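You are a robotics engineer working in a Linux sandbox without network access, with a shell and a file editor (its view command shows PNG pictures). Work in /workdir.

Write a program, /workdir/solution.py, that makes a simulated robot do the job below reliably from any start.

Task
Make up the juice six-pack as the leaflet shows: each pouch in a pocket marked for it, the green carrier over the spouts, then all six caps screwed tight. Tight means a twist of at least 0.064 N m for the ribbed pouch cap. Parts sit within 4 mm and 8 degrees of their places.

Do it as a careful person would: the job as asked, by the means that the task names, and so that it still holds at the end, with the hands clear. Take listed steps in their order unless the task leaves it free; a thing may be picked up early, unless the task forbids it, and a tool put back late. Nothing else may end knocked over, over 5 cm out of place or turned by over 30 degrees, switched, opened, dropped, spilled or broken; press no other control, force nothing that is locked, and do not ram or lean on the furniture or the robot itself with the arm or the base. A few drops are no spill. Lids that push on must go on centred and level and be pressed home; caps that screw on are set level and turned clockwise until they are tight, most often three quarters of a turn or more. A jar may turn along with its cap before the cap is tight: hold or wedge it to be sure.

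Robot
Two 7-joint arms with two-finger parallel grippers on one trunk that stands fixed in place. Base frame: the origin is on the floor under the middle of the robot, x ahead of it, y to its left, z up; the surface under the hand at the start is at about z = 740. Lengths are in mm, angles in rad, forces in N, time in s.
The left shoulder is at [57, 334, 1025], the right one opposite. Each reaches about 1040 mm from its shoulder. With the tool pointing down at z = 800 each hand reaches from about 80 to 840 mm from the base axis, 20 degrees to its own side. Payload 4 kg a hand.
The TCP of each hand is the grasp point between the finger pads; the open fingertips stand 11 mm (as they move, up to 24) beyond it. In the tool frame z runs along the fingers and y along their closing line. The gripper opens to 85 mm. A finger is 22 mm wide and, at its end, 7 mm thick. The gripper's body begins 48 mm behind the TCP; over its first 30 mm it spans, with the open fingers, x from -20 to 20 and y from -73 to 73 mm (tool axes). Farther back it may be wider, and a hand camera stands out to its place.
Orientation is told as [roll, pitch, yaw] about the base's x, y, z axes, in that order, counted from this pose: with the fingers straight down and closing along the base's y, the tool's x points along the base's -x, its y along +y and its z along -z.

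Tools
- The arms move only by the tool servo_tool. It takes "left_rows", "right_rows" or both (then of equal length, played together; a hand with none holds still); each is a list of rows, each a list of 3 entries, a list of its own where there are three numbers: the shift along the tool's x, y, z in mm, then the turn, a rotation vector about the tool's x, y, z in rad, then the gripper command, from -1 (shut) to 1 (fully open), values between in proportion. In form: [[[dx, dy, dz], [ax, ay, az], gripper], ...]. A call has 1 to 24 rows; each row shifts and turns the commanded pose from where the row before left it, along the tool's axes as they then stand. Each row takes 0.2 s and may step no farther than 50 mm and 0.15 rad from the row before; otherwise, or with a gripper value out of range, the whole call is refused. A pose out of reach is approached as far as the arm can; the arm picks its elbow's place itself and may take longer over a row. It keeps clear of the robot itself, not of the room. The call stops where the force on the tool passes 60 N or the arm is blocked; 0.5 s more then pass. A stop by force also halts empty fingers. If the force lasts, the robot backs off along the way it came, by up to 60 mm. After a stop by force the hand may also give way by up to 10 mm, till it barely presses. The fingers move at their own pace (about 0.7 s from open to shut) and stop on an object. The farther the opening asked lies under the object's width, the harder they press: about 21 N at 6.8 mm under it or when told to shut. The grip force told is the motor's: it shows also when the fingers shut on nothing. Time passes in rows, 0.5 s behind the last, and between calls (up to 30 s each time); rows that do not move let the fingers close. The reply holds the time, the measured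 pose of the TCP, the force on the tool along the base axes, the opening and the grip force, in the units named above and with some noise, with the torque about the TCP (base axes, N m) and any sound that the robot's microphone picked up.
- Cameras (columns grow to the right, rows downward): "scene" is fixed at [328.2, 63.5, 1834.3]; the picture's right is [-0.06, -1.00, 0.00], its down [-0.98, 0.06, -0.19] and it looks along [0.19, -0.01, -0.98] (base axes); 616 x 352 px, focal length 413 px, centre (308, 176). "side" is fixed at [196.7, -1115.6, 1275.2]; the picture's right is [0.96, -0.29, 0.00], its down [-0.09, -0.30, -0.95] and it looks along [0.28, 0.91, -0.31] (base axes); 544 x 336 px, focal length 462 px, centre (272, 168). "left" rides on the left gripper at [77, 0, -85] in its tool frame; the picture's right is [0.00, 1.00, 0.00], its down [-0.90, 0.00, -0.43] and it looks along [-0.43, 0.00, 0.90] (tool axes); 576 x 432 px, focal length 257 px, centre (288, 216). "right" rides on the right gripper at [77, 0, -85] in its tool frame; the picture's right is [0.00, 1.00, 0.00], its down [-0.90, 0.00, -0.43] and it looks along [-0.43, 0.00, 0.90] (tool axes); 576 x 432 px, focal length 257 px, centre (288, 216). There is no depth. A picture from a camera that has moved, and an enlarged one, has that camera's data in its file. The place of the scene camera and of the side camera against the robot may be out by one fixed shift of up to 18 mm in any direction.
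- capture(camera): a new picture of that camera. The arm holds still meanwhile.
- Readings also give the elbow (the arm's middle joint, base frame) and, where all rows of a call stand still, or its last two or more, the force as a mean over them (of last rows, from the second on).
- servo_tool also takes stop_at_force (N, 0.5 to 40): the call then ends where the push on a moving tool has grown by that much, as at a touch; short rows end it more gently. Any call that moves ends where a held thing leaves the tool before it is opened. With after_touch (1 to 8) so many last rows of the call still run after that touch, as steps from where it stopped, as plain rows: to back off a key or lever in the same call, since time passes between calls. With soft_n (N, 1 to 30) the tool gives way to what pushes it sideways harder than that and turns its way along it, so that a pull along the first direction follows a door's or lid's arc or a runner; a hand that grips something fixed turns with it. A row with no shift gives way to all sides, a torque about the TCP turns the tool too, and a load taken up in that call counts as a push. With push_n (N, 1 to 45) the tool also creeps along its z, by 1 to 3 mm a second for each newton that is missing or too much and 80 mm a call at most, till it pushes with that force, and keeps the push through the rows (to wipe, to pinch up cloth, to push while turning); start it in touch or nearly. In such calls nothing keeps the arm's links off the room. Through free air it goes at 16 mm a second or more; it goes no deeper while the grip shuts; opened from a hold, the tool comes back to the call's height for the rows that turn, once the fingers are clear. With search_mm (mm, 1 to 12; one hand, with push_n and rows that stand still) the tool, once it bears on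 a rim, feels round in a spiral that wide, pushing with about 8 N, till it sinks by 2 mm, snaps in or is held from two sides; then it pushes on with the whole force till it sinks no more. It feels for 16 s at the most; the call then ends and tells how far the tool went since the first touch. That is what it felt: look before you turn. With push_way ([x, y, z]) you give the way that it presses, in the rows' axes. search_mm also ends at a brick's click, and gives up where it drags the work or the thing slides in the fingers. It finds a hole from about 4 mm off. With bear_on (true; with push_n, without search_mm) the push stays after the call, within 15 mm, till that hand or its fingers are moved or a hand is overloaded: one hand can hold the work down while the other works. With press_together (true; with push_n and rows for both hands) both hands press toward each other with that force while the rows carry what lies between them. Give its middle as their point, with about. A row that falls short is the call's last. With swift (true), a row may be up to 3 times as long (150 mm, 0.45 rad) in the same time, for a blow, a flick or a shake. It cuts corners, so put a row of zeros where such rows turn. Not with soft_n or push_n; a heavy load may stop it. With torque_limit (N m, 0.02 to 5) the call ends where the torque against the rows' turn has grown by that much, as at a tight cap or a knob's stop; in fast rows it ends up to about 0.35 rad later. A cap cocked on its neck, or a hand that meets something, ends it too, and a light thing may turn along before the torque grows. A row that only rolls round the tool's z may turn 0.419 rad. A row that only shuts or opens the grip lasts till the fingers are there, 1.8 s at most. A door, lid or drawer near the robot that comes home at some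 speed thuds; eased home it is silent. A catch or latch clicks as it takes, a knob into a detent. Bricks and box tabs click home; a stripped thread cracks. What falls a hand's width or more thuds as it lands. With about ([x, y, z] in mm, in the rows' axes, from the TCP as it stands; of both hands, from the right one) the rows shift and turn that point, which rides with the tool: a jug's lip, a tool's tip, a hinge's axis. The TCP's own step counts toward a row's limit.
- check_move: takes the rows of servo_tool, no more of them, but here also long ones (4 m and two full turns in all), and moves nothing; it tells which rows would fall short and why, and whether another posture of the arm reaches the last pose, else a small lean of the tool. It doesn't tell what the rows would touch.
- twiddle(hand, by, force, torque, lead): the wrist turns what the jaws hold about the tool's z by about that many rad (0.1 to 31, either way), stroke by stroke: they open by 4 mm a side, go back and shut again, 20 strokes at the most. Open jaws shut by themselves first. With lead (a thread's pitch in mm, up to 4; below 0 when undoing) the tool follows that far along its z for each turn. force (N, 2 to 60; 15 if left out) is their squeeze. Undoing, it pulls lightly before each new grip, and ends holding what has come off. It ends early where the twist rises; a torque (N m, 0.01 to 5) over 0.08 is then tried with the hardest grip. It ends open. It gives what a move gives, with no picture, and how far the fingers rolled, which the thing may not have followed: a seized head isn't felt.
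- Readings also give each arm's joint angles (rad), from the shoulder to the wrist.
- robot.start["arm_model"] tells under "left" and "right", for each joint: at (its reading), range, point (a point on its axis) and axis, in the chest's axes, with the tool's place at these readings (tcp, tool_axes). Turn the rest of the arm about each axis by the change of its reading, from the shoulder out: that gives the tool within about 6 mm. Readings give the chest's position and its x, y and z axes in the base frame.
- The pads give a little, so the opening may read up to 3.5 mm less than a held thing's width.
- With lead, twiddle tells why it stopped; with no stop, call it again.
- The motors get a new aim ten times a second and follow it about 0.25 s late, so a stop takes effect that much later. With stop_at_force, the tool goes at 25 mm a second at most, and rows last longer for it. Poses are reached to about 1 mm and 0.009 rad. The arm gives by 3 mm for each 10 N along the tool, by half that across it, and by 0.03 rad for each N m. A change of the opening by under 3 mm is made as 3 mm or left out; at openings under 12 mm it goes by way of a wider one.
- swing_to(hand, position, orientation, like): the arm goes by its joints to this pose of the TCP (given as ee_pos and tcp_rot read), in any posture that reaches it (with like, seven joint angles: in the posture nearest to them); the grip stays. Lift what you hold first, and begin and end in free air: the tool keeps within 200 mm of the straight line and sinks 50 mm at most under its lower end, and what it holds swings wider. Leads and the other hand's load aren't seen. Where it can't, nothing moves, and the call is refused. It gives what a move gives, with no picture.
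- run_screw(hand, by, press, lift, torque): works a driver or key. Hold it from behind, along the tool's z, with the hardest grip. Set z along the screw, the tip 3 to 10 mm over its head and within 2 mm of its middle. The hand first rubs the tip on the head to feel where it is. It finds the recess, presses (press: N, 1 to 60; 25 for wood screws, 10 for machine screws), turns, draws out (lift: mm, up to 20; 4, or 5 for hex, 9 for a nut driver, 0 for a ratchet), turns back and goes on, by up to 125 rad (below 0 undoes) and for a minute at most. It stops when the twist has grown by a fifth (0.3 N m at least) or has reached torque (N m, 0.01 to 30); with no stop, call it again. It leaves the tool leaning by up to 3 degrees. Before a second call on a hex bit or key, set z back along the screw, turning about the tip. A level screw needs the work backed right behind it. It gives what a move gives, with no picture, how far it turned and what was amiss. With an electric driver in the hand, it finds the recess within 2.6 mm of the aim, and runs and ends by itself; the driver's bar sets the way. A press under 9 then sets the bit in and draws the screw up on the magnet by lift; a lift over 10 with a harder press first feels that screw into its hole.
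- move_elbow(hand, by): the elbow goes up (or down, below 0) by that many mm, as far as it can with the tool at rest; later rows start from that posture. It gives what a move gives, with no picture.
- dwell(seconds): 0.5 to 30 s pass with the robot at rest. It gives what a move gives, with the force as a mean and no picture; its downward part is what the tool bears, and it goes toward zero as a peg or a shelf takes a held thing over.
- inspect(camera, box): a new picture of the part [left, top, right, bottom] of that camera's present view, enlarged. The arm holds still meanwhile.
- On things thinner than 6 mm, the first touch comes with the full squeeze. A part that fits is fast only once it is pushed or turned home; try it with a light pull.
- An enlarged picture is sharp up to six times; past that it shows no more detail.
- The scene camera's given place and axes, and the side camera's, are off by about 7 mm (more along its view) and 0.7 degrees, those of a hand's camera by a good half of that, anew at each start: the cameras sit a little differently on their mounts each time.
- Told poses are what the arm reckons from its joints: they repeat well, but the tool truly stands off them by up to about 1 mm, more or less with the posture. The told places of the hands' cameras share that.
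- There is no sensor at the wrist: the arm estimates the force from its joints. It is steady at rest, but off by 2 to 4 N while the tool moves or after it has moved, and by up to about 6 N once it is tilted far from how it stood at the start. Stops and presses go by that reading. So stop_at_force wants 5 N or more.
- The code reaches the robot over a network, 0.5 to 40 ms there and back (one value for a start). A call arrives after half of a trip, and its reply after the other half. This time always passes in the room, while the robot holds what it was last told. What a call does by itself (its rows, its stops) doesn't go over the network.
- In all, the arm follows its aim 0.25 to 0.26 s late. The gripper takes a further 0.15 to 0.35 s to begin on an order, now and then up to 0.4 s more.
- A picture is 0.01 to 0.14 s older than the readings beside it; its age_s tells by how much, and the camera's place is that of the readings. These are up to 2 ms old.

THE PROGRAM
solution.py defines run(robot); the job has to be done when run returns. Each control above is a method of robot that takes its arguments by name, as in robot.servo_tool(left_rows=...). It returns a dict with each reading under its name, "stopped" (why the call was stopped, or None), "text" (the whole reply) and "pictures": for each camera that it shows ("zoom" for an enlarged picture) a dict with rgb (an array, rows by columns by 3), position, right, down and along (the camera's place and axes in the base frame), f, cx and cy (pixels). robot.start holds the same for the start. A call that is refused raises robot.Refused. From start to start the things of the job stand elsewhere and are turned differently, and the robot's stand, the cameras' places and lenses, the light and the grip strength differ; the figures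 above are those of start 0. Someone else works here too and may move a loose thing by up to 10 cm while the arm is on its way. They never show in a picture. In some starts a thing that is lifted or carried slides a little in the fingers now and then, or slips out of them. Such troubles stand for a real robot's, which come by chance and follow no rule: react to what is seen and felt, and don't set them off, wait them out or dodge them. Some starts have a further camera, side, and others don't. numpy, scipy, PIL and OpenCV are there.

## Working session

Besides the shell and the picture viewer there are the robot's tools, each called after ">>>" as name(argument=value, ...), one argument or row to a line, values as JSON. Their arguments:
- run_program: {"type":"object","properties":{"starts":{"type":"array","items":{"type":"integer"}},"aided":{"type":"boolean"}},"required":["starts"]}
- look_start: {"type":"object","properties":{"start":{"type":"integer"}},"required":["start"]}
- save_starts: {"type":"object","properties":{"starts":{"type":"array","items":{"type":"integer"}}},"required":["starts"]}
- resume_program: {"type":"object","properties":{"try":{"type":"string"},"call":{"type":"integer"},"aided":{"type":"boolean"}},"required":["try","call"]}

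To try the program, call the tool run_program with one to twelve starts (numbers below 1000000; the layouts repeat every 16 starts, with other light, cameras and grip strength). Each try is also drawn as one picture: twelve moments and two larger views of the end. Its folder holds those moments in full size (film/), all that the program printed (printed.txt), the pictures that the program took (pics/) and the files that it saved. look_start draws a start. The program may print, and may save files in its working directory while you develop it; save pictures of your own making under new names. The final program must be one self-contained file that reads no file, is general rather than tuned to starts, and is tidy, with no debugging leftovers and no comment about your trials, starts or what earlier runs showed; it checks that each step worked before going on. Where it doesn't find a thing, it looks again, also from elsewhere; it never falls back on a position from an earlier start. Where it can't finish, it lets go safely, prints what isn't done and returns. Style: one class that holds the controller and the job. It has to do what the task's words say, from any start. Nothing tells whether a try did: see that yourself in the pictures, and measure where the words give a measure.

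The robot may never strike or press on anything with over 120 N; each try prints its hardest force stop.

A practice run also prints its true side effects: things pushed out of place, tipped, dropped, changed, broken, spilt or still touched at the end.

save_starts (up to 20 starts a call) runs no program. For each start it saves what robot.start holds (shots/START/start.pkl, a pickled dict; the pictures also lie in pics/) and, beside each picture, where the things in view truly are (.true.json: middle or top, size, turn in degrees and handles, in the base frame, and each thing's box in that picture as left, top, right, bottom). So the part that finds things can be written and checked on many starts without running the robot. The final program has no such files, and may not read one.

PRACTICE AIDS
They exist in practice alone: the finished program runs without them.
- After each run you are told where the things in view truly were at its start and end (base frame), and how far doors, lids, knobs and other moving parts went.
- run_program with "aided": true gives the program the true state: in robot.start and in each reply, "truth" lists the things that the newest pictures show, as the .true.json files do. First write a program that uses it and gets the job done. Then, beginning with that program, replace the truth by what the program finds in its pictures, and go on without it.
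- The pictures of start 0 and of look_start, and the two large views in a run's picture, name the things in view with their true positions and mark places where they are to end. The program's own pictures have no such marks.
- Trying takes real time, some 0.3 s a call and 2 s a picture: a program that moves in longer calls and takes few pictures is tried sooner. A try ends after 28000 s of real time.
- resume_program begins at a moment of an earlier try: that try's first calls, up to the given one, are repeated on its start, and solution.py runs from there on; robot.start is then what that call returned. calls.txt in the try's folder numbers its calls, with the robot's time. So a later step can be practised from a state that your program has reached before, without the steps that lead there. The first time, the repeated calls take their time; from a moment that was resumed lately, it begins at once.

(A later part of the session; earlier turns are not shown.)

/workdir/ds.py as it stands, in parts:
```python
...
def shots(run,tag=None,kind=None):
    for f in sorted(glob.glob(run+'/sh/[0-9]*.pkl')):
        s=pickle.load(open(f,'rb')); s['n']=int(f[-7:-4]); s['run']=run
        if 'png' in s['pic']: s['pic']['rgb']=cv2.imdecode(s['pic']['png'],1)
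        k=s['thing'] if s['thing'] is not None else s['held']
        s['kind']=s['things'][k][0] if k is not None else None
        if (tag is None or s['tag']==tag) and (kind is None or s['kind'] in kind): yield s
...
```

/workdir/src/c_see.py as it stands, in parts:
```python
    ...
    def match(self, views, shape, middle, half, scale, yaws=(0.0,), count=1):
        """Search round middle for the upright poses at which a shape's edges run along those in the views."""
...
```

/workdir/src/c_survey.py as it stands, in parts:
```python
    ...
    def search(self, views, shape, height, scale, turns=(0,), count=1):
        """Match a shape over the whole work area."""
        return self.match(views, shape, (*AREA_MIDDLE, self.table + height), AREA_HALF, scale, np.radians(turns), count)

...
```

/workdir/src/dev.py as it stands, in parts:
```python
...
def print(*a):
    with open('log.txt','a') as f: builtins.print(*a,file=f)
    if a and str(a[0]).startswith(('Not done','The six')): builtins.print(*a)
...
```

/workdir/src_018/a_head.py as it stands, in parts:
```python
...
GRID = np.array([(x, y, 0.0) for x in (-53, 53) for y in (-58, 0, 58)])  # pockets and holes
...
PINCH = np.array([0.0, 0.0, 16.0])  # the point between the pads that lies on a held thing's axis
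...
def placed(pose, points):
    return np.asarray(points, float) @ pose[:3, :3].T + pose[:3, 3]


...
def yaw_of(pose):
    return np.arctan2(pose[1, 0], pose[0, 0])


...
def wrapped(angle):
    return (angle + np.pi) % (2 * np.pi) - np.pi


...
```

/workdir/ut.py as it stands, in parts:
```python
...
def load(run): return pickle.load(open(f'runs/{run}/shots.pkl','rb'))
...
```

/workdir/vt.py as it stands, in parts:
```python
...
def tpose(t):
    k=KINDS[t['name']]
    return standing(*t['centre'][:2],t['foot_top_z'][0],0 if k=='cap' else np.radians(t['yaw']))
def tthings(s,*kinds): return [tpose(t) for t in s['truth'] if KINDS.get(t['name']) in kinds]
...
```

>>> run_program(
  starts=[16,17,18,19,20,21,22,23,25,26,27,28],
  aided=true,
)

```text
start 16: the program ran to its end; ended at 796 s after 378 calls; force stops 0; side effects: none; picture: runs/019_start16/film.png
truly, at the start (base frame, mm): pouch jig middle [639.0, 88.0, 762.0], turned -83.0 degrees; uncapped kale pouch middle [585.0, -270.0, 806.0], turned -87.0 degrees; uncapped kale pouch middle [655.0, -270.0, 806.0], turned -92.0 degrees; uncapped kale pouch middle [725.0, -271.0, 806.0], turned -89.0 degrees; uncapped carrot pouch middle [585.0, -150.0, 806.0], turned -93.0 degrees; uncapped carrot pouch middle [655.0, -150.0, 806.0], turned -88.0 degrees; uncapped carrot pouch middle [725.0, -151.0, 806.0], turned -90.0 degrees; pouch carrier middle [676.0, 333.0, 761.0], turned -89.0 degrees; ribbed pouch cap middle [488.0, 54.0, 749.0], turned -126.0 degrees; ribbed pouch cap middle [464.0, 231.0, 749.0], turned 114.0 degrees; ribbed pouch cap middle [513.0, 319.0, 749.0], turned -79.0 degrees; ribbed pouch cap middle [392.0, 360.0, 749.0], turned -148.0 degrees; ribbed pouch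 cap middle [482.0, 157.0, 749.0], turned 132.0 degrees; ribbed pouch cap middle [342.0, 246.0, 749.0], turned -44.0 degrees; pouch tray middle [655.0, -210.0, 748.0], turned -90.0 degrees; cheese potato middle [523.0, -426.0, 764.0], turned 1.0 degrees
truly, at the end (base frame, mm): pouch jig middle [639.0, 88.0, 762.0], turned -83.0 degrees; uncapped kale pouch middle [585.0, 137.0, 816.0], turned -85.0 degrees; uncapped kale pouch middle [643.0, 140.0, 816.0], turned -87.0 degrees; uncapped kale pouch middle [701.0, 148.0, 816.0], turned -85.0 degrees; uncapped carrot pouch middle [598.0, 30.0, 816.0], turned -85.0 degrees; uncapped carrot pouch middle [656.0, 36.0, 816.0], turned -86.0 degrees; uncapped carrot pouch middle [712.0, 44.0, 816.0], turned -85.0 degrees; pouch carrier middle [648.0, 89.0, 881.0], turned -83.0 degrees; ribbed pouch cap middle [656.0, 36.0, 873.0], turned 51.0 degrees; ribbed pouch cap middle [598.0, 30.0, 873.0], turned -86.0 degrees; ribbed pouch cap middle [712.0, 44.0, 873.0], turned 79.0 degrees; ribbed pouch cap middle [643.0, 140.0, 873.0], turned 7.0 degrees; ribbed pouch cap middle [585.0, 137.0, 873.0], turned -40.0 degrees; ribbed pouch cap middle [701.0, 148.0, 873.0], turned 136.0 degrees; cheese potato middle [525.0, -594.0, 764.0], turned -177.0 degrees; cheese potato middle [525.0, -508.0, 764.0], turned 176.0 degrees
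The six-pack is made up.

start 17: the program ran to its end; ended at 833 s after 401 calls; force stops 0; side effects: none; picture: runs/019_start17/film.png
truly, at the start (base frame, mm): pouch jig middle [705.0, 92.0, 762.0], turned -88.0 degrees; uncapped kale pouch middle [580.0, -258.0, 806.0], turned -86.0 degrees; uncapped kale pouch middle [650.0, -257.0, 806.0], turned -91.0 degrees; uncapped kale pouch middle [720.0, -257.0, 806.0], turned -88.0 degrees; uncapped carrot pouch middle [579.0, -138.0, 806.0], turned -92.0 degrees; uncapped carrot pouch middle [649.0, -137.0, 806.0], turned -87.0 degrees; uncapped carrot pouch middle [719.0, -137.0, 806.0], turned -89.0 degrees; pouch carrier middle [718.0, 343.0, 761.0], turned -68.0 degrees; ribbed pouch cap middle [519.0, 48.0, 749.0], turned -34.0 degrees; ribbed pouch cap middle [528.0, 269.0, 749.0], turned 160.0 degrees; ribbed pouch cap middle [455.0, 304.0, 749.0], turned -175.0 degrees; ribbed pouch cap middle [600.0, 480.0, 749.0], turned 129.0 degrees; ribbed pouch cap middle [539.0, 117.0, 749.0], turned 147.0 degrees; ribbed pouch cap middle [880.0, 15.0, 749.0], turned -174.0 degrees; pouch tray middle [649.0, -197.0, 748.0], turned -89.0 degrees; cheese potato middle [623.0, -425.0, 764.0], turned 1.0 degrees
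truly, at the end (base frame, mm): pouch jig middle [705.0, 92.0, 762.0], turned -88.0 degrees; uncapped kale pouch middle [656.0, 144.0, 816.0], turned -92.0 degrees; uncapped kale pouch middle [713.0, 147.0, 816.0], turned -93.0 degrees; uncapped kale pouch middle [771.0, 147.0, 816.0], turned -92.0 degrees; uncapped carrot pouch middle [658.0, 40.0, 816.0], turned -91.0 degrees; uncapped carrot pouch middle [717.0, 39.0, 816.0], turned -92.0 degrees; uncapped carrot pouch middle [775.0, 40.0, 816.0], turned -92.0 degrees; pouch carrier middle [717.0, 93.0, 881.0], turned -88.0 degrees; ribbed pouch cap middle [717.0, 39.0, 873.0], turned 151.0 degrees; ribbed pouch cap middle [658.0, 40.0, 873.0], turned -43.0 degrees; ribbed pouch cap middle [771.0, 147.0, 873.0], turned -8.0 degrees; ribbed pouch cap middle [656.0, 144.0, 873.0], turned -85.0 degrees; ribbed pouch cap middle [775.0, 40.0, 873.0], turned -38.0 degrees; ribbed pouch cap middle [713.0, 147.0, 873.0], turned 41.0 degrees; cheese potato middle [625.0, -594.0, 764.0], turned -177.0 degrees; cheese potato middle [625.0, -508.0, 764.0], turned 176.0 degrees
The six-pack is made up.

start 18: the program ran to its end; ended at 844 s after 410 calls; force stops 0; side effects: none; picture: runs/019_start18/film.png
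truly, at the start (base frame, mm): pouch jig middle [621.0, 2.0, 762.0], turned -91.0 degrees; uncapped kale pouch middle [494.0, -363.0, 806.0], turned -85.0 degrees; uncapped kale pouch middle [564.0, -360.0, 806.0], turned -90.0 degrees; uncapped kale pouch middle [634.0, -358.0, 806.0], turned -87.0 degrees; uncapped carrot pouch middle [489.0, -243.0, 806.0], turned -91.0 degrees; uncapped carrot pouch middle [559.0, -240.0, 806.0], turned -86.0 degrees; uncapped carrot pouch middle [629.0, -238.0, 806.0], turned -88.0 degrees; pouch carrier middle [696.0, 228.0, 761.0], turned -88.0 degrees; ribbed pouch cap middle [456.0, -103.0, 749.0], turned -158.0 degrees; ribbed pouch cap middle [762.0, 66.0, 749.0], turned -52.0 degrees; ribbed pouch cap middle [401.0, 6.0, 749.0], turned 176.0 degrees; ribbed pouch cap middle [472.0, 182.0, 749.0], turned 23.0 degrees; ribbed pouch cap middle [479.0, 26.0, 749.0], turned 94.0 degrees; ribbed pouch cap middle [529.0, 181.0, 749.0], turned -168.0 degrees; pouch tray middle [561.0, -300.0, 748.0], turned -88.0 degrees; cheese potato middle [523.0, -525.0, 764.0], turned 1.0 degrees
truly, at the end (base frame, mm): pouch jig middle [621.0, 2.0, 762.0], turned -91.0 degrees; uncapped kale pouch middle [573.0, 56.0, 816.0], turned -93.0 degrees; uncapped kale pouch middle [631.0, 54.0, 816.0], turned -95.0 degrees; uncapped kale pouch middle [690.0, 53.0, 816.0], turned -93.0 degrees; uncapped carrot pouch middle [572.0, -49.0, 816.0], turned -94.0 degrees; uncapped carrot pouch middle [630.0, -51.0, 816.0], turned -94.0 degrees; uncapped carrot pouch middle [688.0, -52.0, 816.0], turned -94.0 degrees; pouch carrier middle [630.0, 1.0, 881.0], turned -91.0 degrees; ribbed pouch cap middle [631.0, 54.0, 873.0], turned 39.0 degrees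; ribbed pouch cap middle [573.0, 56.0, 873.0], turned -164.0 degrees; ribbed pouch cap middle [688.0, -52.0, 873.0], turned 3.0 degrees; ribbed pouch cap middle [690.0, 53.0, 873.0], turned -156.0 degrees; ribbed pouch cap middle [572.0, -49.0, 873.0], turned -99.0 degrees; ribbed pouch cap middle [630.0, -51.0, 873.0], turned -2.0 degrees; cheese potato middle [523.0, -525.0, 764.0], turned 1.0 degrees; cheese potato middle [525.0, -608.0, 764.0], turned 176.0 degrees
The six-pack is made up.

start 19: the program ran to its end; ended at 773 s after 366 calls; force stops 0; side effects: none; picture: runs/019_start19/film.png
truly, at the start (base frame, mm): pouch jig middle [602.0, 74.0, 762.0], turned -91.0 degrees; uncapped kale pouch middle [577.0, -261.0, 806.0], turned -88.0 degrees; uncapped kale pouch middle [647.0, -262.0, 806.0], turned -93.0 degrees; uncapped kale pouch middle [717.0, -263.0, 806.0], turned -90.0 degrees; uncapped carrot pouch middle [578.0, -141.0, 806.0], turned -94.0 degrees; uncapped carrot pouch middle [648.0, -142.0, 806.0], turned -89.0 degrees; uncapped carrot pouch middle [718.0, -143.0, 806.0], turned -91.0 degrees; pouch carrier middle [690.0, 314.0, 761.0], turned -89.0 degrees; ribbed pouch cap middle [434.0, 184.0, 749.0], turned 111.0 degrees; ribbed pouch cap middle [439.0, 314.0, 749.0], turned 56.0 degrees; ribbed pouch cap middle [748.0, 182.0, 749.0], turned 120.0 degrees; ribbed pouch cap middle [501.0, 241.0, 749.0], turned 13.0 degrees; ribbed pouch cap middle [447.0, 480.0, 749.0], turned 107.0 degrees; ribbed pouch cap middle [558.0, 250.0, 749.0], turned -87.0 degrees; pouch tray middle [648.0, -202.0, 748.0], turned -91.0 degrees; cheese potato middle [523.0, -426.0, 764.0], turned 1.0 degrees
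truly, at the end (base frame, mm): pouch jig middle [602.0, 74.0, 762.0], turned -91.0 degrees; uncapped kale pouch middle [555.0, 128.0, 816.0], turned -95.0 degrees; uncapped kale pouch middle [613.0, 128.0, 816.0], turned -95.0 degrees; uncapped kale pouch middle [672.0, 126.0, 816.0], turned -96.0 degrees; uncapped carrot pouch middle [553.0, 23.0, 816.0], turned -95.0 degrees; uncapped carrot pouch middle [611.0, 23.0, 816.0], turned -93.0 degrees; uncapped carrot pouch middle [669.0, 21.0, 816.0], turned -94.0 degrees; pouch carrier middle [613.0, 74.0, 881.0], turned -91.0 degrees; ribbed pouch cap middle [669.0, 21.0, 873.0], turned -82.0 degrees; ribbed pouch cap middle [611.0, 23.0, 873.0], turned -156.0 degrees; ribbed pouch cap middle [553.0, 23.0, 873.0], turned -93.0 degrees; ribbed pouch cap middle [555.0, 128.0, 873.0], turned 170.0 degrees; ribbed pouch cap middle [613.0, 128.0, 873.0], turned -117.0 degrees; ribbed pouch cap middle [672.0, 126.0, 873.0], turned 78.0 degrees; cheese potato middle [525.0, -594.0, 764.0], turned -177.0 degrees; cheese potato middle [525.0, -508.0, 764.0], turned 176.0 degrees
The six-pack is made up.

start 20: the program ran to its end; ended at 831 s after 399 calls; force stops 0; side effects: none; picture: runs/019_start20/film.png
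truly, at the start (base frame, mm): pouch jig middle [672.0, 87.0, 762.0], turned 83.0 degrees; uncapped kale pouch middle [573.0, -252.0, 806.0], turned -93.0 degrees; uncapped kale pouch middle [643.0, -260.0, 806.0], turned -98.0 degrees; uncapped kale pouch middle [712.0, -267.0, 806.0], turned -95.0 degrees; uncapped carrot pouch middle [585.0, -133.0, 806.0], turned -99.0 degrees; uncapped carrot pouch middle [655.0, -140.0, 806.0], turned -94.0 degrees; uncapped carrot pouch middle [724.0, -147.0, 806.0], turned -96.0 degrees; pouch carrier middle [736.0, 311.0, 761.0], turned -87.0 degrees; ribbed pouch cap middle [439.0, 181.0, 749.0], turned -136.0 degrees; ribbed pouch cap middle [496.0, 290.0, 749.0], turned -104.0 degrees; ribbed pouch cap middle [556.0, 271.0, 749.0], turned -42.0 degrees; ribbed pouch cap middle [504.0, 119.0, 749.0], turned -139.0 degrees; ribbed pouch cap middle [712.0, 433.0, 749.0], turned 73.0 degrees; ribbed pouch cap middle [599.0, 410.0, 749.0], turned 55.0 degrees; cheese potato middle [575.0, -594.0, 764.0], turned -177.0 degrees; cheese potato middle [575.0, -508.0, 764.0], turned 176.0 degrees
truly, at the end (base frame, mm): pouch jig middle [672.0, 87.0, 762.0], turned 83.0 degrees; uncapped kale pouch middle [598.0, 42.0, 816.0], turned -100.0 degrees; uncapped kale pouch middle [656.0, 37.0, 816.0], turned -100.0 degrees; uncapped kale pouch middle [713.0, 29.0, 816.0], turned -100.0 degrees; uncapped carrot pouch middle [611.0, 149.0, 816.0], turned -100.0 degrees; uncapped carrot pouch middle [669.0, 142.0, 816.0], turned -100.0 degrees; uncapped carrot pouch middle [726.0, 134.0, 816.0], turned -100.0 degrees; pouch carrier middle [661.0, 90.0, 881.0], turned -97.0 degrees; ribbed pouch cap middle [726.0, 134.0, 873.0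], turned 59.0 degrees; ribbed pouch cap middle [656.0, 37.0, 873.0], turned 54.0 degrees; ribbed pouch cap middle [669.0, 142.0, 873.0], turned 124.0 degrees; ribbed pouch cap middle [611.0, 149.0, 873.0], turned 67.0 degrees; ribbed pouch cap middle [598.0, 42.0, 873.0], turned -148.0 degrees; ribbed pouch cap middle [713.0, 29.0, 873.0], turned -147.0 degrees; cheese potato middle [575.0, -594.0, 764.0], turned -177.0 degrees; cheese potato middle [575.0, -508.0, 764.0], turned 176.0 degrees
The six-pack is made up.

start 21: the program ran to its end; ended at 774 s after 374 calls; force stops 0; side effects: none; picture: runs/019_start21/film.png
truly, at the start (base frame, mm): pouch jig middle [636.0, 48.0, 762.0], turned -79.0 degrees; uncapped kale pouch middle [607.0, -299.0, 806.0], turned -87.0 degrees; uncapped kale pouch middle [677.0, -299.0, 806.0], turned -92.0 degrees; uncapped kale pouch middle [747.0, -300.0, 806.0], turned -89.0 degrees; uncapped carrot pouch middle [607.0, -179.0, 806.0], turned -93.0 degrees; uncapped carrot pouch middle [677.0, -179.0, 806.0], turned -88.0 degrees; uncapped carrot pouch middle [747.0, -180.0, 806.0], turned -90.0 degrees; pouch carrier middle [745.0, 332.0, 761.0], turned -95.0 degrees; ribbed pouch cap middle [516.0, 332.0, 749.0], turned -174.0 degrees; ribbed pouch cap middle [463.0, 1.0, 749.0], turned -10.0 degrees; ribbed pouch cap middle [566.0, 303.0, 749.0], turned -4.0 degrees; ribbed pouch cap middle [443.0, 70.0, 749.0], turned 45.0 degrees; ribbed pouch cap middle [614.0, 399.0, 749.0], turned 106.0 degrees; ribbed pouch cap middle [433.0, 229.0, 749.0], turned 170.0 degrees; cheese potato middle [575.0, -644.0, 764.0], turned -177.0 degrees; cheese potato middle [575.0, -558.0, 764.0], turned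 176.0 degrees
truly, at the end (base frame, mm): pouch jig middle [636.0, 48.0, 762.0], turned -79.0 degrees; uncapped kale pouch middle [579.0, 91.0, 816.0], turned -82.0 degrees; uncapped kale pouch middle [636.0, 102.0, 816.0], turned -83.0 degrees; uncapped kale pouch middle [693.0, 113.0, 816.0], turned -83.0 degrees; uncapped carrot pouch middle [599.0, -13.0, 816.0], turned -83.0 degrees; uncapped carrot pouch middle [656.0, -2.0, 816.0], turned -82.0 degrees; uncapped carrot pouch middle [713.0, 9.0, 816.0], turned -83.0 degrees; pouch carrier middle [647.0, 49.0, 881.0], turned -79.0 degrees; ribbed pouch cap middle [656.0, -2.0, 873.0], turned -26.0 degrees; ribbed pouch cap middle [693.0, 113.0, 873.0], turned -174.0 degrees; ribbed pouch cap middle [713.0, 9.0, 873.0], turned 163.0 degrees; ribbed pouch cap middle [579.0, 91.0, 873.0], turned -136.0 degrees; ribbed pouch cap middle [636.0, 102.0, 873.0], turned -108.0 degrees; ribbed pouch cap middle [599.0, -13.0, 873.0], turned -17.0 degrees; cheese potato middle [575.0, -558.0, 764.0], turned 176.0 degrees; cheese potato middle [573.0, -476.0, 764.0], turned 1.0 degrees
The six-pack is made up.

start 22: the program ran to its end; ended at 785 s after 374 calls; force stops 0; side effects: none; picture: runs/019_start22/film.png
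truly, at the start (base frame, mm): pouch jig middle [651.0, -8.0, 762.0], turned -92.0 degrees; uncapped kale pouch middle [464.0, -354.0, 806.0], turned -83.0 degrees; uncapped kale pouch middle [534.0, -349.0, 806.0], turned -88.0 degrees; uncapped kale pouch middle [604.0, -344.0, 806.0], turned -85.0 degrees; uncapped carrot pouch middle [456.0, -234.0, 806.0], turned -89.0 degrees; uncapped carrot pouch middle [526.0, -229.0, 806.0], turned -84.0 degrees; uncapped carrot pouch middle [596.0, -224.0, 806.0], turned -86.0 degrees; pouch carrier middle [599.0, 253.0, 761.0], turned -85.0 degrees; ribbed pouch cap middle [407.0, -66.0, 749.0], turned -159.0 degrees; ribbed pouch cap middle [478.0, -49.0, 749.0], turned 4.0 degrees; ribbed pouch cap middle [432.0, 375.0, 749.0], turned -39.0 degrees; ribbed pouch cap middle [512.0, 117.0, 749.0], turned -13.0 degrees; ribbed pouch cap middle [463.0, 112.0, 749.0], turned 163.0 degrees; ribbed pouch cap middle [350.0, 99.0, 749.0], turned -2.0 degrees; pouch tray middle [530.0, -289.0, 748.0], turned -86.0 degrees; cheese potato middle [523.0, -526.0, 764.0], turned 1.0 degrees
truly, at the end (base frame, mm): pouch jig middle [651.0, -8.0, 762.0], turned -92.0 degrees; uncapped kale pouch middle [605.0, 47.0, 816.0], turned -96.0 degrees; uncapped kale pouch middle [663.0, 45.0, 816.0], turned -95.0 degrees; uncapped kale pouch middle [721.0, 43.0, 816.0], turned -96.0 degrees; uncapped carrot pouch middle [602.0, -59.0, 816.0], turned -95.0 degrees; uncapped carrot pouch middle [659.0, -61.0, 816.0], turned -95.0 degrees; uncapped carrot pouch middle [718.0, -63.0, 816.0], turned -95.0 degrees; pouch carrier middle [661.0, -10.0, 881.0], turned -93.0 degrees; ribbed pouch cap middle [718.0, -63.0, 873.0], turned 40.0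 degrees; ribbed pouch cap middle [721.0, 43.0, 873.0], turned -160.0 degrees; ribbed pouch cap middle [659.0, -61.0, 873.0], turned 100.0 degrees; ribbed pouch cap middle [602.0, -59.0, 873.0], turned 176.0 degrees; ribbed pouch cap middle [605.0, 47.0, 873.0], turned -41.0 degrees; ribbed pouch cap middle [663.0, 45.0, 873.0], turned -175.0 degrees; cheese potato middle [523.0, -526.0, 764.0], turned 1.0 degrees; cheese potato middle [525.0, -608.0, 764.0], turned 176.0 degrees
The six-pack is made up.

start 23: the program ran to its end; ended at 849 s after 409 calls; force stops 0; side effects: none; picture: runs/019_start23/film.png
truly, at the start (base frame, mm): pouch jig middle [609.0, 31.0, 762.0], turned 85.0 degrees; uncapped kale pouch middle [505.0, -321.0, 806.0], turned -87.0 degrees; uncapped kale pouch middle [575.0, -321.0, 806.0], turned -92.0 degrees; uncapped kale pouch middle [645.0, -322.0, 806.0], turned -89.0 degrees; uncapped carrot pouch middle [505.0, -201.0, 806.0], turned -93.0 degrees; uncapped carrot pouch middle [575.0, -201.0, 806.0], turned -88.0 degrees; uncapped carrot pouch middle [645.0, -202.0, 806.0], turned -90.0 degrees; pouch carrier middle [687.0, 244.0, 761.0], turned -91.0 degrees; ribbed pouch cap middle [526.0, 424.0, 749.0], turned 111.0 degrees; ribbed pouch cap middle [546.0, 368.0, 749.0], turned 60.0 degrees; ribbed pouch cap middle [380.0, -6.0, 749.0], turned 170.0 degrees; ribbed pouch cap middle [356.0, 314.0, 749.0], turned -79.0 degrees; ribbed pouch cap middle [747.0, 64.0, 749.0], turned -174.0 degrees; ribbed pouch cap middle [391.0, 148.0, 749.0], turned 52.0 degrees; pouch tray middle [575.0, -261.0, 748.0], turned -90.0 degrees; leaflet middle [890.0, 224.0, 873.0], turned -90.0 degrees
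truly, at the end (base frame, mm): pouch jig middle [609.0, 31.0, 762.0], turned 85.0 degrees; uncapped kale pouch middle [536.0, -15.0, 816.0], turned -100.0 degrees; uncapped kale pouch middle [595.0, -20.0, 816.0], turned -100.0 degrees; uncapped kale pouch middle [652.0, -23.0, 816.0], turned -97.0 degrees; uncapped carrot pouch middle [546.0, 91.0, 816.0], turned -99.0 degrees; uncapped carrot pouch middle [604.0, 86.0, 816.0], turned -99.0 degrees; uncapped carrot pouch middle [662.0, 80.0, 816.0], turned -99.0 degrees; pouch carrier middle [599.0, 33.0, 881.0], turned -95.0 degrees; ribbed pouch cap middle [652.0, -23.0, 873.0], turned -102.0 degrees; ribbed pouch cap middle [546.0, 91.0, 873.0], turned -155.0 degrees; ribbed pouch cap middle [604.0, 86.0, 873.0], turned 18.0 degrees; ribbed pouch cap middle [536.0, -15.0, 873.0], turned 57.0 degrees; ribbed pouch cap middle [595.0, -20.0, 873.0], turned -37.0 degrees; ribbed pouch cap middle [662.0, 80.0, 873.0], turned -122.0 degrees; cheese potato middle [525.0, -558.0, 764.0], turned 176.0 degrees; cheese potato middle [523.0, -475.0, 764.0], turned 1.0 degrees
The six-pack is made up.

start 25: the program ran to its end; ended at 810 s after 382 calls; force stops 0; side effects: none; picture: runs/019_start25/film.png
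truly, at the start (base frame, mm): pouch jig middle [632.0, -37.0, 762.0], turned -88.0 degrees; uncapped kale pouch middle [508.0, -380.0, 806.0], turned -87.0 degrees; uncapped kale pouch middle [578.0, -380.0, 806.0], turned -92.0 degrees; uncapped kale pouch middle [648.0, -380.0, 806.0], turned -89.0 degrees; uncapped carrot pouch middle [508.0, -260.0, 806.0], turned -93.0 degrees; uncapped carrot pouch middle [578.0, -260.0, 806.0], turned -88.0 degrees; uncapped carrot pouch middle [648.0, -260.0, 806.0], turned -90.0 degrees; pouch carrier middle [623.0, 269.0, 761.0], turned -85.0 degrees; ribbed pouch cap middle [388.0, 301.0, 749.0], turned -4.0 degrees; ribbed pouch cap middle [351.0, -75.0, 749.0], turned -5.0 degrees; ribbed pouch cap middle [547.0, 137.0, 749.0], turned 81.0 degrees; ribbed pouch cap middle [463.0, 70.0, 749.0], turned -111.0 degrees; ribbed pouch cap middle [403.0, 66.0, 749.0], turned 36.0 degrees; ribbed pouch cap middle [426.0, 200.0, 749.0], turned -33.0 degrees; cheese potato middle [523.0, -526.0, 764.0], turned 1.0 degrees; pouch tray middle [578.0, -320.0, 748.0], turned -90.0 degrees
truly, at the end (base frame, mm): pouch jig middle [632.0, -37.0, 762.0], turned -88.0 degrees; uncapped kale pouch middle [583.0, 17.0, 816.0], turned -91.0 degrees; uncapped kale pouch middle [641.0, 17.0, 816.0], turned -92.0 degrees; uncapped kale pouch middle [698.0, 18.0, 816.0], turned -92.0 degrees; uncapped carrot pouch middle [586.0, -91.0, 816.0], turned -91.0 degrees; uncapped carrot pouch middle [643.0, -90.0, 816.0], turned -91.0 degrees; uncapped carrot pouch middle [701.0, -88.0, 816.0], turned -93.0 degrees; pouch carrier middle [643.0, -37.0, 881.0], turned -89.0 degrees; ribbed pouch cap middle [583.0, 17.0, 873.0], turned 155.0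 degrees; ribbed pouch cap middle [701.0, -88.0, 873.0], turned 151.0 degrees; ribbed pouch cap middle [641.0, 17.0, 873.0], turned -112.0 degrees; ribbed pouch cap middle [643.0, -90.0, 873.0], turned 35.0 degrees; ribbed pouch cap middle [698.0, 18.0, 873.0], turned -177.0 degrees; ribbed pouch cap middle [586.0, -91.0, 873.0], turned 115.0 degrees; cheese potato middle [523.0, -526.0, 764.0], turned 1.0 degrees; cheese potato middle [525.0, -608.0, 764.0], turned 176.0 degrees
The six-pack is made up.

start 26: the program ran to its end; ended at 827 s after 395 calls; force stops 0; side effects: none; picture: runs/019_start26/film.png
truly, at the start (base frame, mm): pouch jig middle [636.0, 19.0, 762.0], turned -94.0 degrees; uncapped kale pouch middle [641.0, -307.0, 806.0], turned -85.0 degrees; uncapped kale pouch middle [711.0, -305.0, 806.0], turned -90.0 degrees; uncapped kale pouch middle [781.0, -303.0, 806.0], turned -87.0 degrees; uncapped carrot pouch middle [638.0, -187.0, 806.0], turned -91.0 degrees; uncapped carrot pouch middle [708.0, -185.0, 806.0], turned -86.0 degrees; uncapped carrot pouch middle [778.0, -183.0, 806.0], turned -88.0 degrees; pouch carrier middle [672.0, 307.0, 761.0], turned -104.0 degrees; ribbed pouch cap middle [488.0, 72.0, 749.0], turned 107.0 degrees; ribbed pouch cap middle [434.0, 159.0, 749.0], turned 100.0 degrees; ribbed pouch cap middle [544.0, 319.0, 749.0], turned -95.0 degrees; ribbed pouch cap middle [433.0, -1.0, 749.0], turned -119.0 degrees; ribbed pouch cap middle [374.0, 339.0, 749.0], turned -44.0 degrees; ribbed pouch cap middle [512.0, 200.0, 749.0], turned -165.0 degrees; pouch tray middle [710.0, -245.0, 748.0], turned -88.0 degrees; cheese potato middle [523.0, -476.0, 764.0], turned 1.0 degrees
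truly, at the end (base frame, mm): pouch jig middle [636.0, 19.0, 762.0], turned -94.0 degrees; uncapped kale pouch middle [591.0, 76.0, 816.0], turned -97.0 degrees; uncapped kale pouch middle [649.0, 72.0, 816.0], turned -97.0 degrees; uncapped kale pouch middle [707.0, 67.0, 816.0], turned -96.0 degrees; uncapped carrot pouch middle [584.0, -29.0, 816.0], turned -96.0 degrees; uncapped carrot pouch middle [642.0, -34.0, 816.0], turned -96.0 degrees; uncapped carrot pouch middle [700.0, -38.0, 816.0], turned -98.0 degrees; pouch carrier middle [647.0, 19.0, 881.0], turned -94.0 degrees; ribbed pouch cap middle [591.0, 76.0, 873.0], turned -77.0 degrees; ribbed pouch cap middle [700.0, -38.0, 873.0], turned -93.0 degrees; ribbed pouch cap middle [707.0, 67.0, 873.0], turned 73.0 degrees; ribbed pouch cap middle [642.0, -34.0, 873.0], turned 69.0 degrees; ribbed pouch cap middle [649.0, 72.0, 873.0], turned 113.0 degrees; ribbed pouch cap middle [584.0, -29.0, 873.0], turned 3.0 degrees; cheese potato middle [525.0, -558.0, 764.0], turned 176.0 degrees; cheese potato middle [523.0, -476.0, 764.0], turned 1.0 degrees
The six-pack is made up.

start 27: the program ran to its end; ended at 823 s after 395 calls; force stops 0; side effects: none; picture: runs/019_start27/film.png
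truly, at the start (base frame, mm): pouch jig middle [617.0, 39.0, 762.0], turned -25.0 degrees; uncapped kale pouch middle [642.0, -314.0, 806.0], turned -83.0 degrees; uncapped kale pouch middle [712.0, -309.0, 806.0], turned -88.0 degrees; uncapped kale pouch middle [782.0, -304.0, 806.0], turned -85.0 degrees; uncapped carrot pouch middle [634.0, -194.0, 806.0], turned -89.0 degrees; uncapped carrot pouch middle [704.0, -189.0, 806.0], turned -84.0 degrees; uncapped carrot pouch middle [774.0, -184.0, 806.0], turned -86.0 degrees; pouch carrier middle [673.0, 276.0, 761.0], turned -90.0 degrees; ribbed pouch cap middle [385.0, 1.0, 749.0], turned -168.0 degrees; ribbed pouch cap middle [386.0, 335.0, 749.0], turned 64.0 degrees; ribbed pouch cap middle [551.0, 316.0, 749.0], turned -136.0 degrees; ribbed pouch cap middle [546.0, 404.0, 749.0], turned -164.0 degrees; ribbed pouch cap middle [491.0, 253.0, 749.0], turned -170.0 degrees; ribbed pouch cap middle [428.0, 117.0, 749.0], turned 88.0 degrees; cheese potato middle [525.0, -558.0, 764.0], turned 176.0 degrees; cheese potato middle [523.0, -476.0, 764.0], turned 1.0 degrees
truly, at the end (base frame, mm): pouch jig middle [617.0, 39.0, 762.0], turned -25.0 degrees; uncapped kale pouch middle [548.0, 18.0, 816.0], turned -28.0 degrees; uncapped kale pouch middle [572.0, 70.0, 816.0], turned -28.0 degrees; uncapped kale pouch middle [598.0, 123.0, 816.0], turned -29.0 degrees; uncapped carrot pouch middle [644.0, -27.0, 816.0], turned -28.0 degrees; uncapped carrot pouch middle [670.0, 26.0, 816.0], turned -29.0 degrees; uncapped carrot pouch middle [694.0, 78.0, 816.0], turned -29.0 degrees; pouch carrier middle [621.0, 48.0, 881.0], turned 154.0 degrees; ribbed pouch cap middle [548.0, 18.0, 873.0], turned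 24.0 degrees; ribbed pouch cap middle [598.0, 123.0, 873.0], turned -139.0 degrees; ribbed pouch cap middle [572.0, 70.0, 873.0], turned 11.0 degrees; ribbed pouch cap middle [644.0, -27.0, 873.0], turned -27.0 degrees; ribbed pouch cap middle [670.0, 26.0, 873.0], turned -14.0 degrees; ribbed pouch cap middle [694.0, 78.0, 873.0], turned -87.0 degrees; cheese potato middle [525.0, -558.0, 764.0], turned 176.0 degrees; cheese potato middle [523.0, -476.0, 764.0], turned 1.0 degrees
The six-pack is made up.

start 28: the program ran to its end; ended at 807 s after 394 calls; force stops 0; side effects: none; picture: runs/019_start28/film.png
truly, at the start (base frame, mm): pouch jig middle [597.0, 80.0, 762.0], turned -92.0 degrees; uncapped kale pouch middle [528.0, -251.0, 806.0], turned -93.0 degrees; uncapped kale pouch middle [597.0, -258.0, 806.0], turned -98.0 degrees; uncapped kale pouch middle [667.0, -266.0, 806.0], turned -95.0 degrees; uncapped carrot pouch middle [541.0, -131.0, 806.0], turned -99.0 degrees; uncapped carrot pouch middle [610.0, -139.0, 806.0], turned -94.0 degrees; uncapped carrot pouch middle [680.0, -147.0, 806.0], turned -96.0 degrees; pouch carrier middle [687.0, 315.0, 761.0], turned -90.0 degrees; ribbed pouch cap middle [538.0, 300.0, 749.0], turned -112.0 degrees; ribbed pouch cap middle [452.0, -17.0, 749.0], turned -151.0 degrees; ribbed pouch cap middle [550.0, 375.0, 749.0], turned 107.0 degrees; ribbed pouch cap middle [446.0, 316.0, 749.0], turned 143.0 degrees; ribbed pouch cap middle [748.0, 104.0, 749.0], turned -128.0 degrees; ribbed pouch cap middle [430.0, 433.0, 749.0], turned -84.0 degrees; pouch tray middle [604.0, -199.0, 748.0], turned -96.0 degrees; cheese potato middle [523.0, -425.0, 764.0], turned 1.0 degrees
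truly, at the end (base frame, mm): pouch jig middle [597.0, 80.0, 762.0], turned -92.0 degrees; uncapped kale pouch middle [551.0, 135.0, 816.0], turned -95.0 degrees; uncapped kale pouch middle [609.0, 134.0, 816.0], turned -96.0 degrees; uncapped kale pouch middle [667.0, 131.0, 816.0], turned -96.0 degrees; uncapped carrot pouch middle [547.0, 30.0, 816.0], turned -96.0 degrees; uncapped carrot pouch middle [605.0, 28.0, 816.0], turned -95.0 degrees; uncapped carrot pouch middle [663.0, 26.0, 816.0], turned -96.0 degrees; pouch carrier middle [607.0, 79.0, 881.0], turned -92.0 degrees; ribbed pouch cap middle [609.0, 134.0, 873.0], turned 36.0 degrees; ribbed pouch cap middle [547.0, 30.0, 873.0], turned 26.0 degrees; ribbed pouch cap middle [551.0, 135.0, 873.0], turned -98.0 degrees; ribbed pouch cap middle [663.0, 26.0, 873.0], turned -70.0 degrees; ribbed pouch cap middle [667.0, 131.0, 873.0], turned 108.0 degrees; ribbed pouch cap middle [605.0, 28.0, 873.0], turned 53.0 degrees; cheese potato middle [525.0, -594.0, 764.0], turned -177.0 degrees; cheese potato middle [525.0, -508.0, 764.0], turned 176.0 degrees
The six-pack is made up.
```

```bash
cd /workdir; cat > ev.py <<'E'
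from vt import *
import sys,re
for run in sorted(glob.glob(f'runs/{sys.argv[1]}_*'),key=lambda r:int(r.split('start')[1])):
    fs=sorted(glob.glob(run+'/sh/[0-9]*.pkl')); s=pickle.load(open(fs[-1],'rb'))
    log=open(run+'/log.txt').read()
    jig=tthings(s,'jig'); line=run[5:]
    if jig and len(tthings(s,'kale','carrot'))==6:
        J=np.linalg.inv(jig[0]); P=[J@p for p in tthings(s,'kale','carrot')]
        d=[np.linalg.norm(GRID[:,:2]+(0,9)-p[:2,3],axis=1).min() for p in P]; a=[np.degrees(wrapped(2*yaw_of(p))/2) for p in P]
        C=J@tthings(s,'carrier')[0]
        line+=f" pouch d {max(d):.1f} yaw {min(a):.1f} tilt {max(t['tilt'] for t in s['truth'] if 'uncapped' in t['name'])} carrier {np.hypot(C[0,3],C[1,3]-9):.1f}"
    caps=[float(l.split(',')[2].split(']')[0]) for l in log.split('\n') if re.match(r'   insp \d+ cap',l)] or [0]
    pk=[eval(re.search(r'\[[^\]]*\]',l).group()) for l in log.split('\n') if re.match(r'  pack \d+ (15|inf)',l)] or [[0,0]]
    print(line,f"capz {min(caps)}..{max(caps)} packmin {np.min(pk,axis=0)} back {log.count('(pack')} surveys {log.count('survey ')} tw {log.count('  tw ')}")
    for l in log.split('\n'):
        if '!' in l or 'SOUND' in l or 'Trace' in l or 'Not done' in l or (l.startswith('  lower') and float(l.split()[1])>2.5): print('     ',l[:170])
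E
python3 ev.py 019
```

```text
019_start16 pouch d 2.6 yaw -4.0 tilt 0 carrier 0.1 capz 109.1..110.2 packmin [0.43 0.54] back 1 surveys 1 tw 7
019_start17 pouch d 2.7 yaw -5.0 tilt 0 carrier 3.1 capz 109.1..110.2 packmin [0.45 0.45] back 2 surveys 1 tw 6
019_start18 pouch d 1.5 yaw -4.0 tilt 0 carrier 0.8 capz 108.8..110.7 packmin [0.45 0.47] back 1 surveys 2 tw 6
        !LOC 37 carrier [0.18, 0.06] [0.0, 0.0] err [17.5, -71.1, -0.5] -0.3
        !TAKE carrier left [696.5, 227.9] cost 0.7 lean 0 32.0 0.1
019_start19 pouch d 2.3 yaw -5.0 tilt 0 carrier 2.0 capz 109.3..110.3 packmin [0.43 0.53] back 0 surveys 1 tw 6
019_start20 pouch d 1.6 yaw -3.0 tilt 0 carrier 2.8 capz 109.0..110.8 packmin [0.4  0.49] back 2 surveys 2 tw 6
        !LOC 39 cap [0.27, 0.31] [0.0, 0.0] err [-73.8, 31.8, 0.5]
        !TAKE cap left [712.2, 432.8] cost 0.5 lean 5 46.0 0.1
019_start21 pouch d 1.4 yaw -4.0 tilt 0 carrier 2.3 capz 109.2..110.7 packmin [0.46 0.53] back 1 surveys 1 tw 6
        lower 7.7 [0.1, 0.7, 2.1] stopped in row 2 (right hand): the force
019_start22 pouch d 1.9 yaw -4.0 tilt 0 carrier 2.0 capz 108.8..110.3 packmin [0.42 0.49] back 1 surveys 1 tw 6
        lower 5.0 [-2.0, -1.2, 6.2] 
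019_start23 pouch d 3.3 yaw -5.0 tilt 0 carrier 1.6 capz 109.1..113.1 packmin [0.43 0.47] back 0 surveys 2 tw 7
        !PACK 83 15 carrier [0.43, 0.35] [0.0, 0.0] 0.0 err [0.9, 0.4, 0.5] -0.5
        !INSPECT 83
        !SCREW 796.8
019_start25 pouch d 3.3 yaw -5.0 tilt 0 carrier 2.0 capz 109.4..111.3 packmin [0.43 0.53] back 1 surveys 1 tw 7
019_start26 pouch d 1.6 yaw -4.0 tilt 0 carrier 2.1 capz 108.5..110.5 packmin [0.44 0.43] back 1 surveys 2 tw 7
        !PACK 68 15 carrier [0.49, 0.39] [0.0, 0.0] 0.0 err [0.7, 1.0, 0.5] 0.0
        !INSPECT 68
        !SCREW 589.9
019_start27 pouch d 1.7 yaw -4.0 tilt 0 carrier 0.9 capz 109.2..111.6 packmin [0.45 0.41] back 2 surveys 2 tw 6
        !LOC 76 cap [0.17, 0.0] [0.0, 0.0] err [-43.0, -33.5, 0.5]
        !TAKE cap left [386.0, 1.5] cost 0.0 lean 0 45.9 0.1
019_start28 pouch d 1.8 yaw -4.0 tilt 0 carrier 1.2 capz 109.4..110.6 packmin [0.45 0.53] back 2 surveys 1 tw 6
```

```bash
cd /workdir && cat > q.py <<'E'
from vt import *
for run in sorted(glob.glob('runs/019_*')):
    print(run)
    last=None
    ins=[s for s in shots(run,'inspect')][1::2]
    for k,s in enumerate(ins):
        if k not in (0,1,len(ins)-1): continue
        jig=tthings(s,'jig'); J=np.linalg.inv(jig[0]); P=[J@p for p in tthings(s,'kale','carrot')]
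        o={}
        for p in P:
            d=p[:2,3]-GRID[:,:2]-(0,9); i=np.linalg.norm(d,axis=1).argmin(); o[i]=d[i]
        C=tthings(s,'carrier')
        print('  ',s['n'],' '.join(f"({o[i][0]:4.1f},{o[i][1]:4.1f})" for i in sorted(o)), 'C',((J@C[0])[:2,3]-(0,9)) if C and k else '')
print(s['truth'][0]); print(s['truth'][1])
E
python3 q.py
```

```text
runs/019_start16
   32 (-1.2, 1.3) ( 0.9, 1.4) (-0.1, 1.0) (-1.5, 0.4) (-0.3, 1.7) ( 0.7, 1.0) C 
   37 (-1.2, 1.3) ( 0.9, 1.4) (-0.1, 1.0) (-1.5, 0.4) (-0.3, 1.7) ( 0.7, 1.0) C [0.23 1.05]
   82 (-2.2, 1.4) ( 1.9, 1.3) ( 1.0, 1.9) (-0.4, 1.2) ( 0.7, 1.5) (-0.4, 0.1) C [0.1  0.05]
runs/019_start17
   39 ( 0.4, 2.8) ( 0.3, 1.8) (-1.7, 0.9) (-0.6, 1.1) ( 0.4, 1.1) (-0.6, 1.2) C 
   44 ( 0.4, 2.8) ( 0.3, 1.8) (-1.7, 0.9) (-0.6, 1.1) ( 0.4, 1.1) (-0.6, 1.2) C [-0.62  2.03]
   89 (-0.7, 1.8) (-1.7, 0.9) ( 0.3, 0.9) (-2.7, 0.2) ( 0.4, 1.1) ( 1.4, 1.1) C [-0.58  3.03]
runs/019_start18
   36 (-1.2, 1.0) (-0.2, 0.1) (-1.2, 0.1) ( 0.8, 0.9) (-0.2, 0.9) (-1.2,-0.1) C 
   45 (-1.2, 1.0) (-0.2, 0.1) (-1.2, 0.1) ( 0.8, 0.9) (-0.2, 0.9) (-1.2,-0.1) C [-306.93   41.65]
   95 (-0.2, 0.1) ( 0.8, 0.1) ( 0.8, 1.1) (-1.2, 0.9) (-0.2, 0.9) (-0.2, 0.9) C [0.84 0.02]
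runs/019_start19
   32 (-0.2, 2.1) (-1.2, 2.1) (-0.2, 2.1) (-1.1,-0.1) (-1.2, 0.9) (-0.2, 0.9) C 
   37 (-0.2, 2.1) (-1.2, 2.1) (-0.2, 2.1) (-1.1,-0.1) (-1.2, 0.9) (-0.2, 0.9) C [-1.19  1.98]
   79 (-0.2, 1.1) (-1.2, 1.1) (-0.2, 2.1) (-1.2, 0.9) (-2.2, 0.9) (-1.2, 0.9) C [-0.19  2.  ]
runs/019_start20
   32 ( 0.6, 0.2) ( 0.4, 0.7) (-0.6,-0.0) (-0.6, 0.0) ( 0.2, 0.6) ( 1.2, 0.1) C 
   37 ( 0.6, 0.2) ( 0.4, 0.7) (-0.6,-0.0) (-0.6, 0.0) ( 0.2, 0.6) ( 1.2, 0.1) C [ 0.02 -0.94]
   93 ( 0.4, 1.2) ( 1.4, 0.8) (-0.7, 1.0) ( 0.2, 1.1) ( 1.2, 0.7) ( 1.1, 1.1) C [1.64 2.28]
runs/019_start21
   32 (-0.1, 1.3) ( 0.8, 0.1) ( 0.1, 1.4) (-0.2, 1.0) ( 0.9, 0.9) (-0.0, 1.1) C 
   37 (-0.1, 1.3) ( 0.8, 0.1) ( 0.1, 1.4) (-0.2, 1.0) ( 0.9, 0.9) (-0.0, 1.1) C [0.93 1.01]
   82 (-0.1, 1.3) (-0.0, 1.3) ( 0.1, 1.4) (-0.2, 1.0) (-0.1, 1.1) (-0.0, 1.1) C [1.12 1.99]
runs/019_start22
   32 ( 0.7, 0.1) (-0.4, 1.1) (-0.4, 0.2) (-1.3, 0.8) (-1.3, 0.8) (-0.3, 0.9) C 
   37 ( 0.7, 0.1) (-0.4, 1.1) (-0.4, 0.2) (-1.3, 0.8) (-1.3, 0.8) (-0.3, 0.9) C [-0.35  0.99]
   82 (-0.4, 1.1) (-0.4, 1.1) (-0.4, 1.2) (-0.3, 1.8) (-0.3, 0.8) (-0.4, 1.9) C [1.65 1.06]
runs/019_start23
   36 ( 1.0, 0.3) (-1.0, 0.3) (-1.1, 0.5) (-0.5,-0.6) (-0.6, 0.6) ( 0.5,-1.1) C 
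   41 ( 1.0, 0.3) (-1.0, 0.3) (-1.1, 0.5) (-0.5,-0.6) (-0.6, 0.6) ( 0.5,-1.1) C [-0.7  -1.03]
   92 ( 3.0, 1.5) ( 1.0, 0.5) ( 0.8, 1.7) ( 0.4, 0.5) ( 1.4, 0.8) ( 1.3, 1.0) C [1.12 1.14]
runs/019_start25
   32 (-1.7, 1.9) (-0.7, 0.9) ( 0.4, 1.9) ( 0.4, 1.1) (-1.6, 0.2) ( 0.4, 0.2) C 
   37 (-1.7, 1.9) (-0.7, 0.9) ( 0.4, 1.9) ( 0.4, 1.1) (-1.6, 0.2) ( 0.4, 0.2) C [-0.65  1.03]
   82 (-2.7, 1.9) (-0.7, 1.9) ( 0.3, 0.9) (-0.6, 1.1) ( 0.4, 0.1) ( 0.4, 0.2) C [0.38 1.99]
runs/019_start26
   32 (-1.6,-0.9) (-0.7,-0.7) (-1.8, 0.3) (-1.5, 0.5) (-0.5, 0.7) (-0.6, 0.8) C 
   37 (-1.6,-0.9) (-0.7,-0.7) (-1.8, 0.3) (-1.5, 0.5) (-0.5, 0.7) (-0.6, 0.8) C [-0.63 -0.02]
   91 (-0.7, 0.1) (-0.8, 0.3) ( 0.2, 0.5) (-1.5, 0.5) (-0.5, 0.7) (-0.6, 0.8) C [-0.77  1.97]
runs/019_start27
   35 ( 0.2, 1.2) ( 1.4, 0.0) (-0.6, 0.7) (-0.6, 0.6) (-0.4, 1.2) ( 0.3, 0.9) C 
   40 ( 0.2, 1.2) ( 1.4, 0.0) (-0.6, 0.7) (-0.6, 0.6) (-0.4, 1.2) ( 0.3, 0.9) C [ 0.24 -0.06]
   92 (-0.7, 0.8) (-0.9, 0.1) ( 0.3, 1.1) (-0.6, 0.6) ( 0.5, 1.6) ( 0.3, 0.9) C [-0.18  0.85]
runs/019_start28
   39 (-1.4, 1.1) (-0.4, 2.1) ( 0.6, 2.2) (-0.3, 0.8) (-0.3, 0.8) (-0.3, 0.9) C 
   44 (-1.4, 1.1) (-0.4, 2.1) ( 0.6, 2.2) (-0.3, 0.8) (-0.3, 0.8) (-0.3, 0.9) C [-0.38  1.99]
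   89 (-0.4, 1.1) (-1.4, 1.1) (-0.4, 1.2) (-1.3, 0.8) (-1.3, 0.8) (-1.3, 0.8) C [0.65 1.03]
{'name': 'pouch jig', 'centre': [597.0, 80.0, 762.0], 'size': [212.0, 194.0, 44.0], 'yaw': -92.0, 'tilt': 0, 'foot_top_z': [740.0, 784.0]}
{'name': 'uncapped kale pouch', 'centre': [551.0, 135.0, 816.0], 'size': [88.0, 36.0, 124.0], 'yaw': -95.0, 'tilt': 0, 'foot_top_z': [754.0, 878.0]}
```

```bash
cd /workdir && cat > q.py <<'E'
from vt import *
for run,seat in [('runs/019_start23',0),('runs/019_start25',0),('runs/019_start17',3),('runs/019_start16',0),('runs/019_start16',1),('runs/019_start19',4)]:
    print(run,seat); last=None; J=None
    for s in shots(run):
        jig=tthings(s,'jig')
        if jig: J=np.linalg.inv(jig[0])
        if J is None: continue
        for t in s['truth']:
            if 'uncapped' in t['name'] and t['foot_top_z'][0]<756:
                d=(J@tpose(t))[:2,3]-GRID[seat,:2]-(0,10)
                if np.hypot(*d)<8:
                    cur=(tuple(t['centre']),t['yaw'],t['tilt'])
                    if cur!=last:
                        p=placed(J,placed(s['tool'],PINCH))
                        print('  ',s['n'],s['tag'],d,cur,'hand',s['hand'],p[:2]-(0,10),'lean',round(np.degrees(np.arccos(-s['tool'][2,2]))))
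                    last=cur
E
python3 q.py; grep -A14 "pocket 1 has no cap" runs/019_start23/log.txt | cut -c1-120
```

```text
runs/019_start23 0
   14 locate [ 1.05 -0.71] ((653.0, -25.0, 816.0), -95.0, 0) hand right [-50.75 -60.08] lean 5
   52 locate [ 2.04 -0.63] ((653.0, -24.0, 816.0), -95.0, 0) hand left [-51.72 -58.2 ] lean 5
   54 inspect [2.95 0.46] ((652.0, -23.0, 816.0), -97.0, 0) hand left [86.13 34.99] lean 25
runs/019_start25 0
   18 locate [-1.68  0.88] ((583.0, 16.0, 816.0), -89.0, 0) hand right [-53.61 -57.03] lean 0
   79 locate [-2.68  0.91] ((583.0, 17.0, 816.0), -89.0, 0) hand left [-54.71 -57.1 ] lean 0
   81 inspect [-2.68  0.91] ((583.0, 17.0, 816.0), -91.0, 0) hand left [-90.16 -11.18] lean 25
runs/019_start17 3
   37 locate [-0.64  0.14] ((659.0, 38.0, 816.0), -89.0, 0) hand right [ 51.82 -59.7 ] lean 15
   79 locate [-2.64  0.21] ((659.0, 40.0, 816.0), -89.0, 0) hand left [ 50.63 -56.94] lean 0
   81 inspect [-2.67 -0.79] ((658.0, 40.0, 816.0), -91.0, 0) hand left [-83.72 -41.67] lean 25
runs/019_start16 0
   18 locate [-1.22  0.25] ((585.0, 136.0, 816.0), -83.0, 0) hand right [-53.76 -57.43] lean 15
   79 locate [-1.35 -0.74] ((584.0, 136.0, 816.0), -83.0, 0) hand left [-54.79 -58.4 ] lean 5
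   81 inspect [-2.22  0.37] ((585.0, 137.0, 816.0), -85.0, 0) hand left [-88.73 -20.16] lean 25
runs/019_start16 1
   14 locate [0.88 0.43] ((643.0, 141.0, 816.0), -83.0, 0) hand right [-52.63   0.28] lean 20
   65 locate [ 1.75 -0.69] ((642.0, 140.0, 816.0), -83.0, 0) hand left [-51.7   -0.73] lean 0
   67 inspect [1.88 0.31] ((643.0, 140.0, 816.0), -87.0, 0) hand left [-88.98 -20.45] lean 25
runs/019_start19 4
   26 locate [-1.16 -0.09] ((611.0, 22.0, 816.0), -91.0, 0) hand right [52.14  0.02] lean 5
   62 locate [-2.16 -0.11] ((611.0, 23.0, 816.0), -92.0, 0) hand left [50.22 -0.7 ] lean 0
   64 inspect [-2.16 -0.11] ((611.0, 23.0, 816.0), -93.0, 0) hand left [-88.3  -31.36] lean 25
STEP the pouch in pocket 1 has no cap 336.2
  loc 49 cap [0.93, 1.0] [-0.8, 0.7] err [0.2, -0.3, 0.5]
  loc 50 cap [0.65, 0.66] [-0.4, -0.2] err [-0.2, -0.5, 0.5]
  take cap left [525.8, 423.5] cost 0.4 lean 5 28.1 25.2
  pack 51 3 carrier [0.24, 0.78] [-0.4, 0.6] 0.0 err [0.0, 0.9, 0.5] -0.6
  inhand 51 cap 0.95 [0.6, 0.0, 0.6] [0.0, 0.0, 0.0] err [-0.2, -0.4, 0.4]
  lower 0.0 [-0.3, 0.2, 2.8] 
  loc 52 cap [0.94, 0.97] [-0.2, 0.2] err [0.4, -0.2, -0.1]
STEP the cap over pocket 1 is not tight 361.5
  loc 53 cap [0.96, 0.97] [-0.4, 0.3] err [-0.1, 0.0, -0.1]
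  tw 5.0 0.035 the twist at the wrist ro
  pack 55 15 carrier [0.63, 0.67] [-0.4, 0.1] -0.2 err [0.6, 1.0, 0.5] 0.2
   insp 55 carrot 5 0.58 [0.4, 0.4, 0.0] 0.0 err [-0.3, 1.0, 0.0] -1.2
   insp 55 carrot 4 0.62 [-0.9, -0.7, 0.0] 0.0 err [0.2, 1.1, 0.0] 0.8
   insp 55 kale 1 0.58 [-1.7, -0.9, 0.0] 0.0 err [-0.5, 1.2, 0.0] 0.8
```

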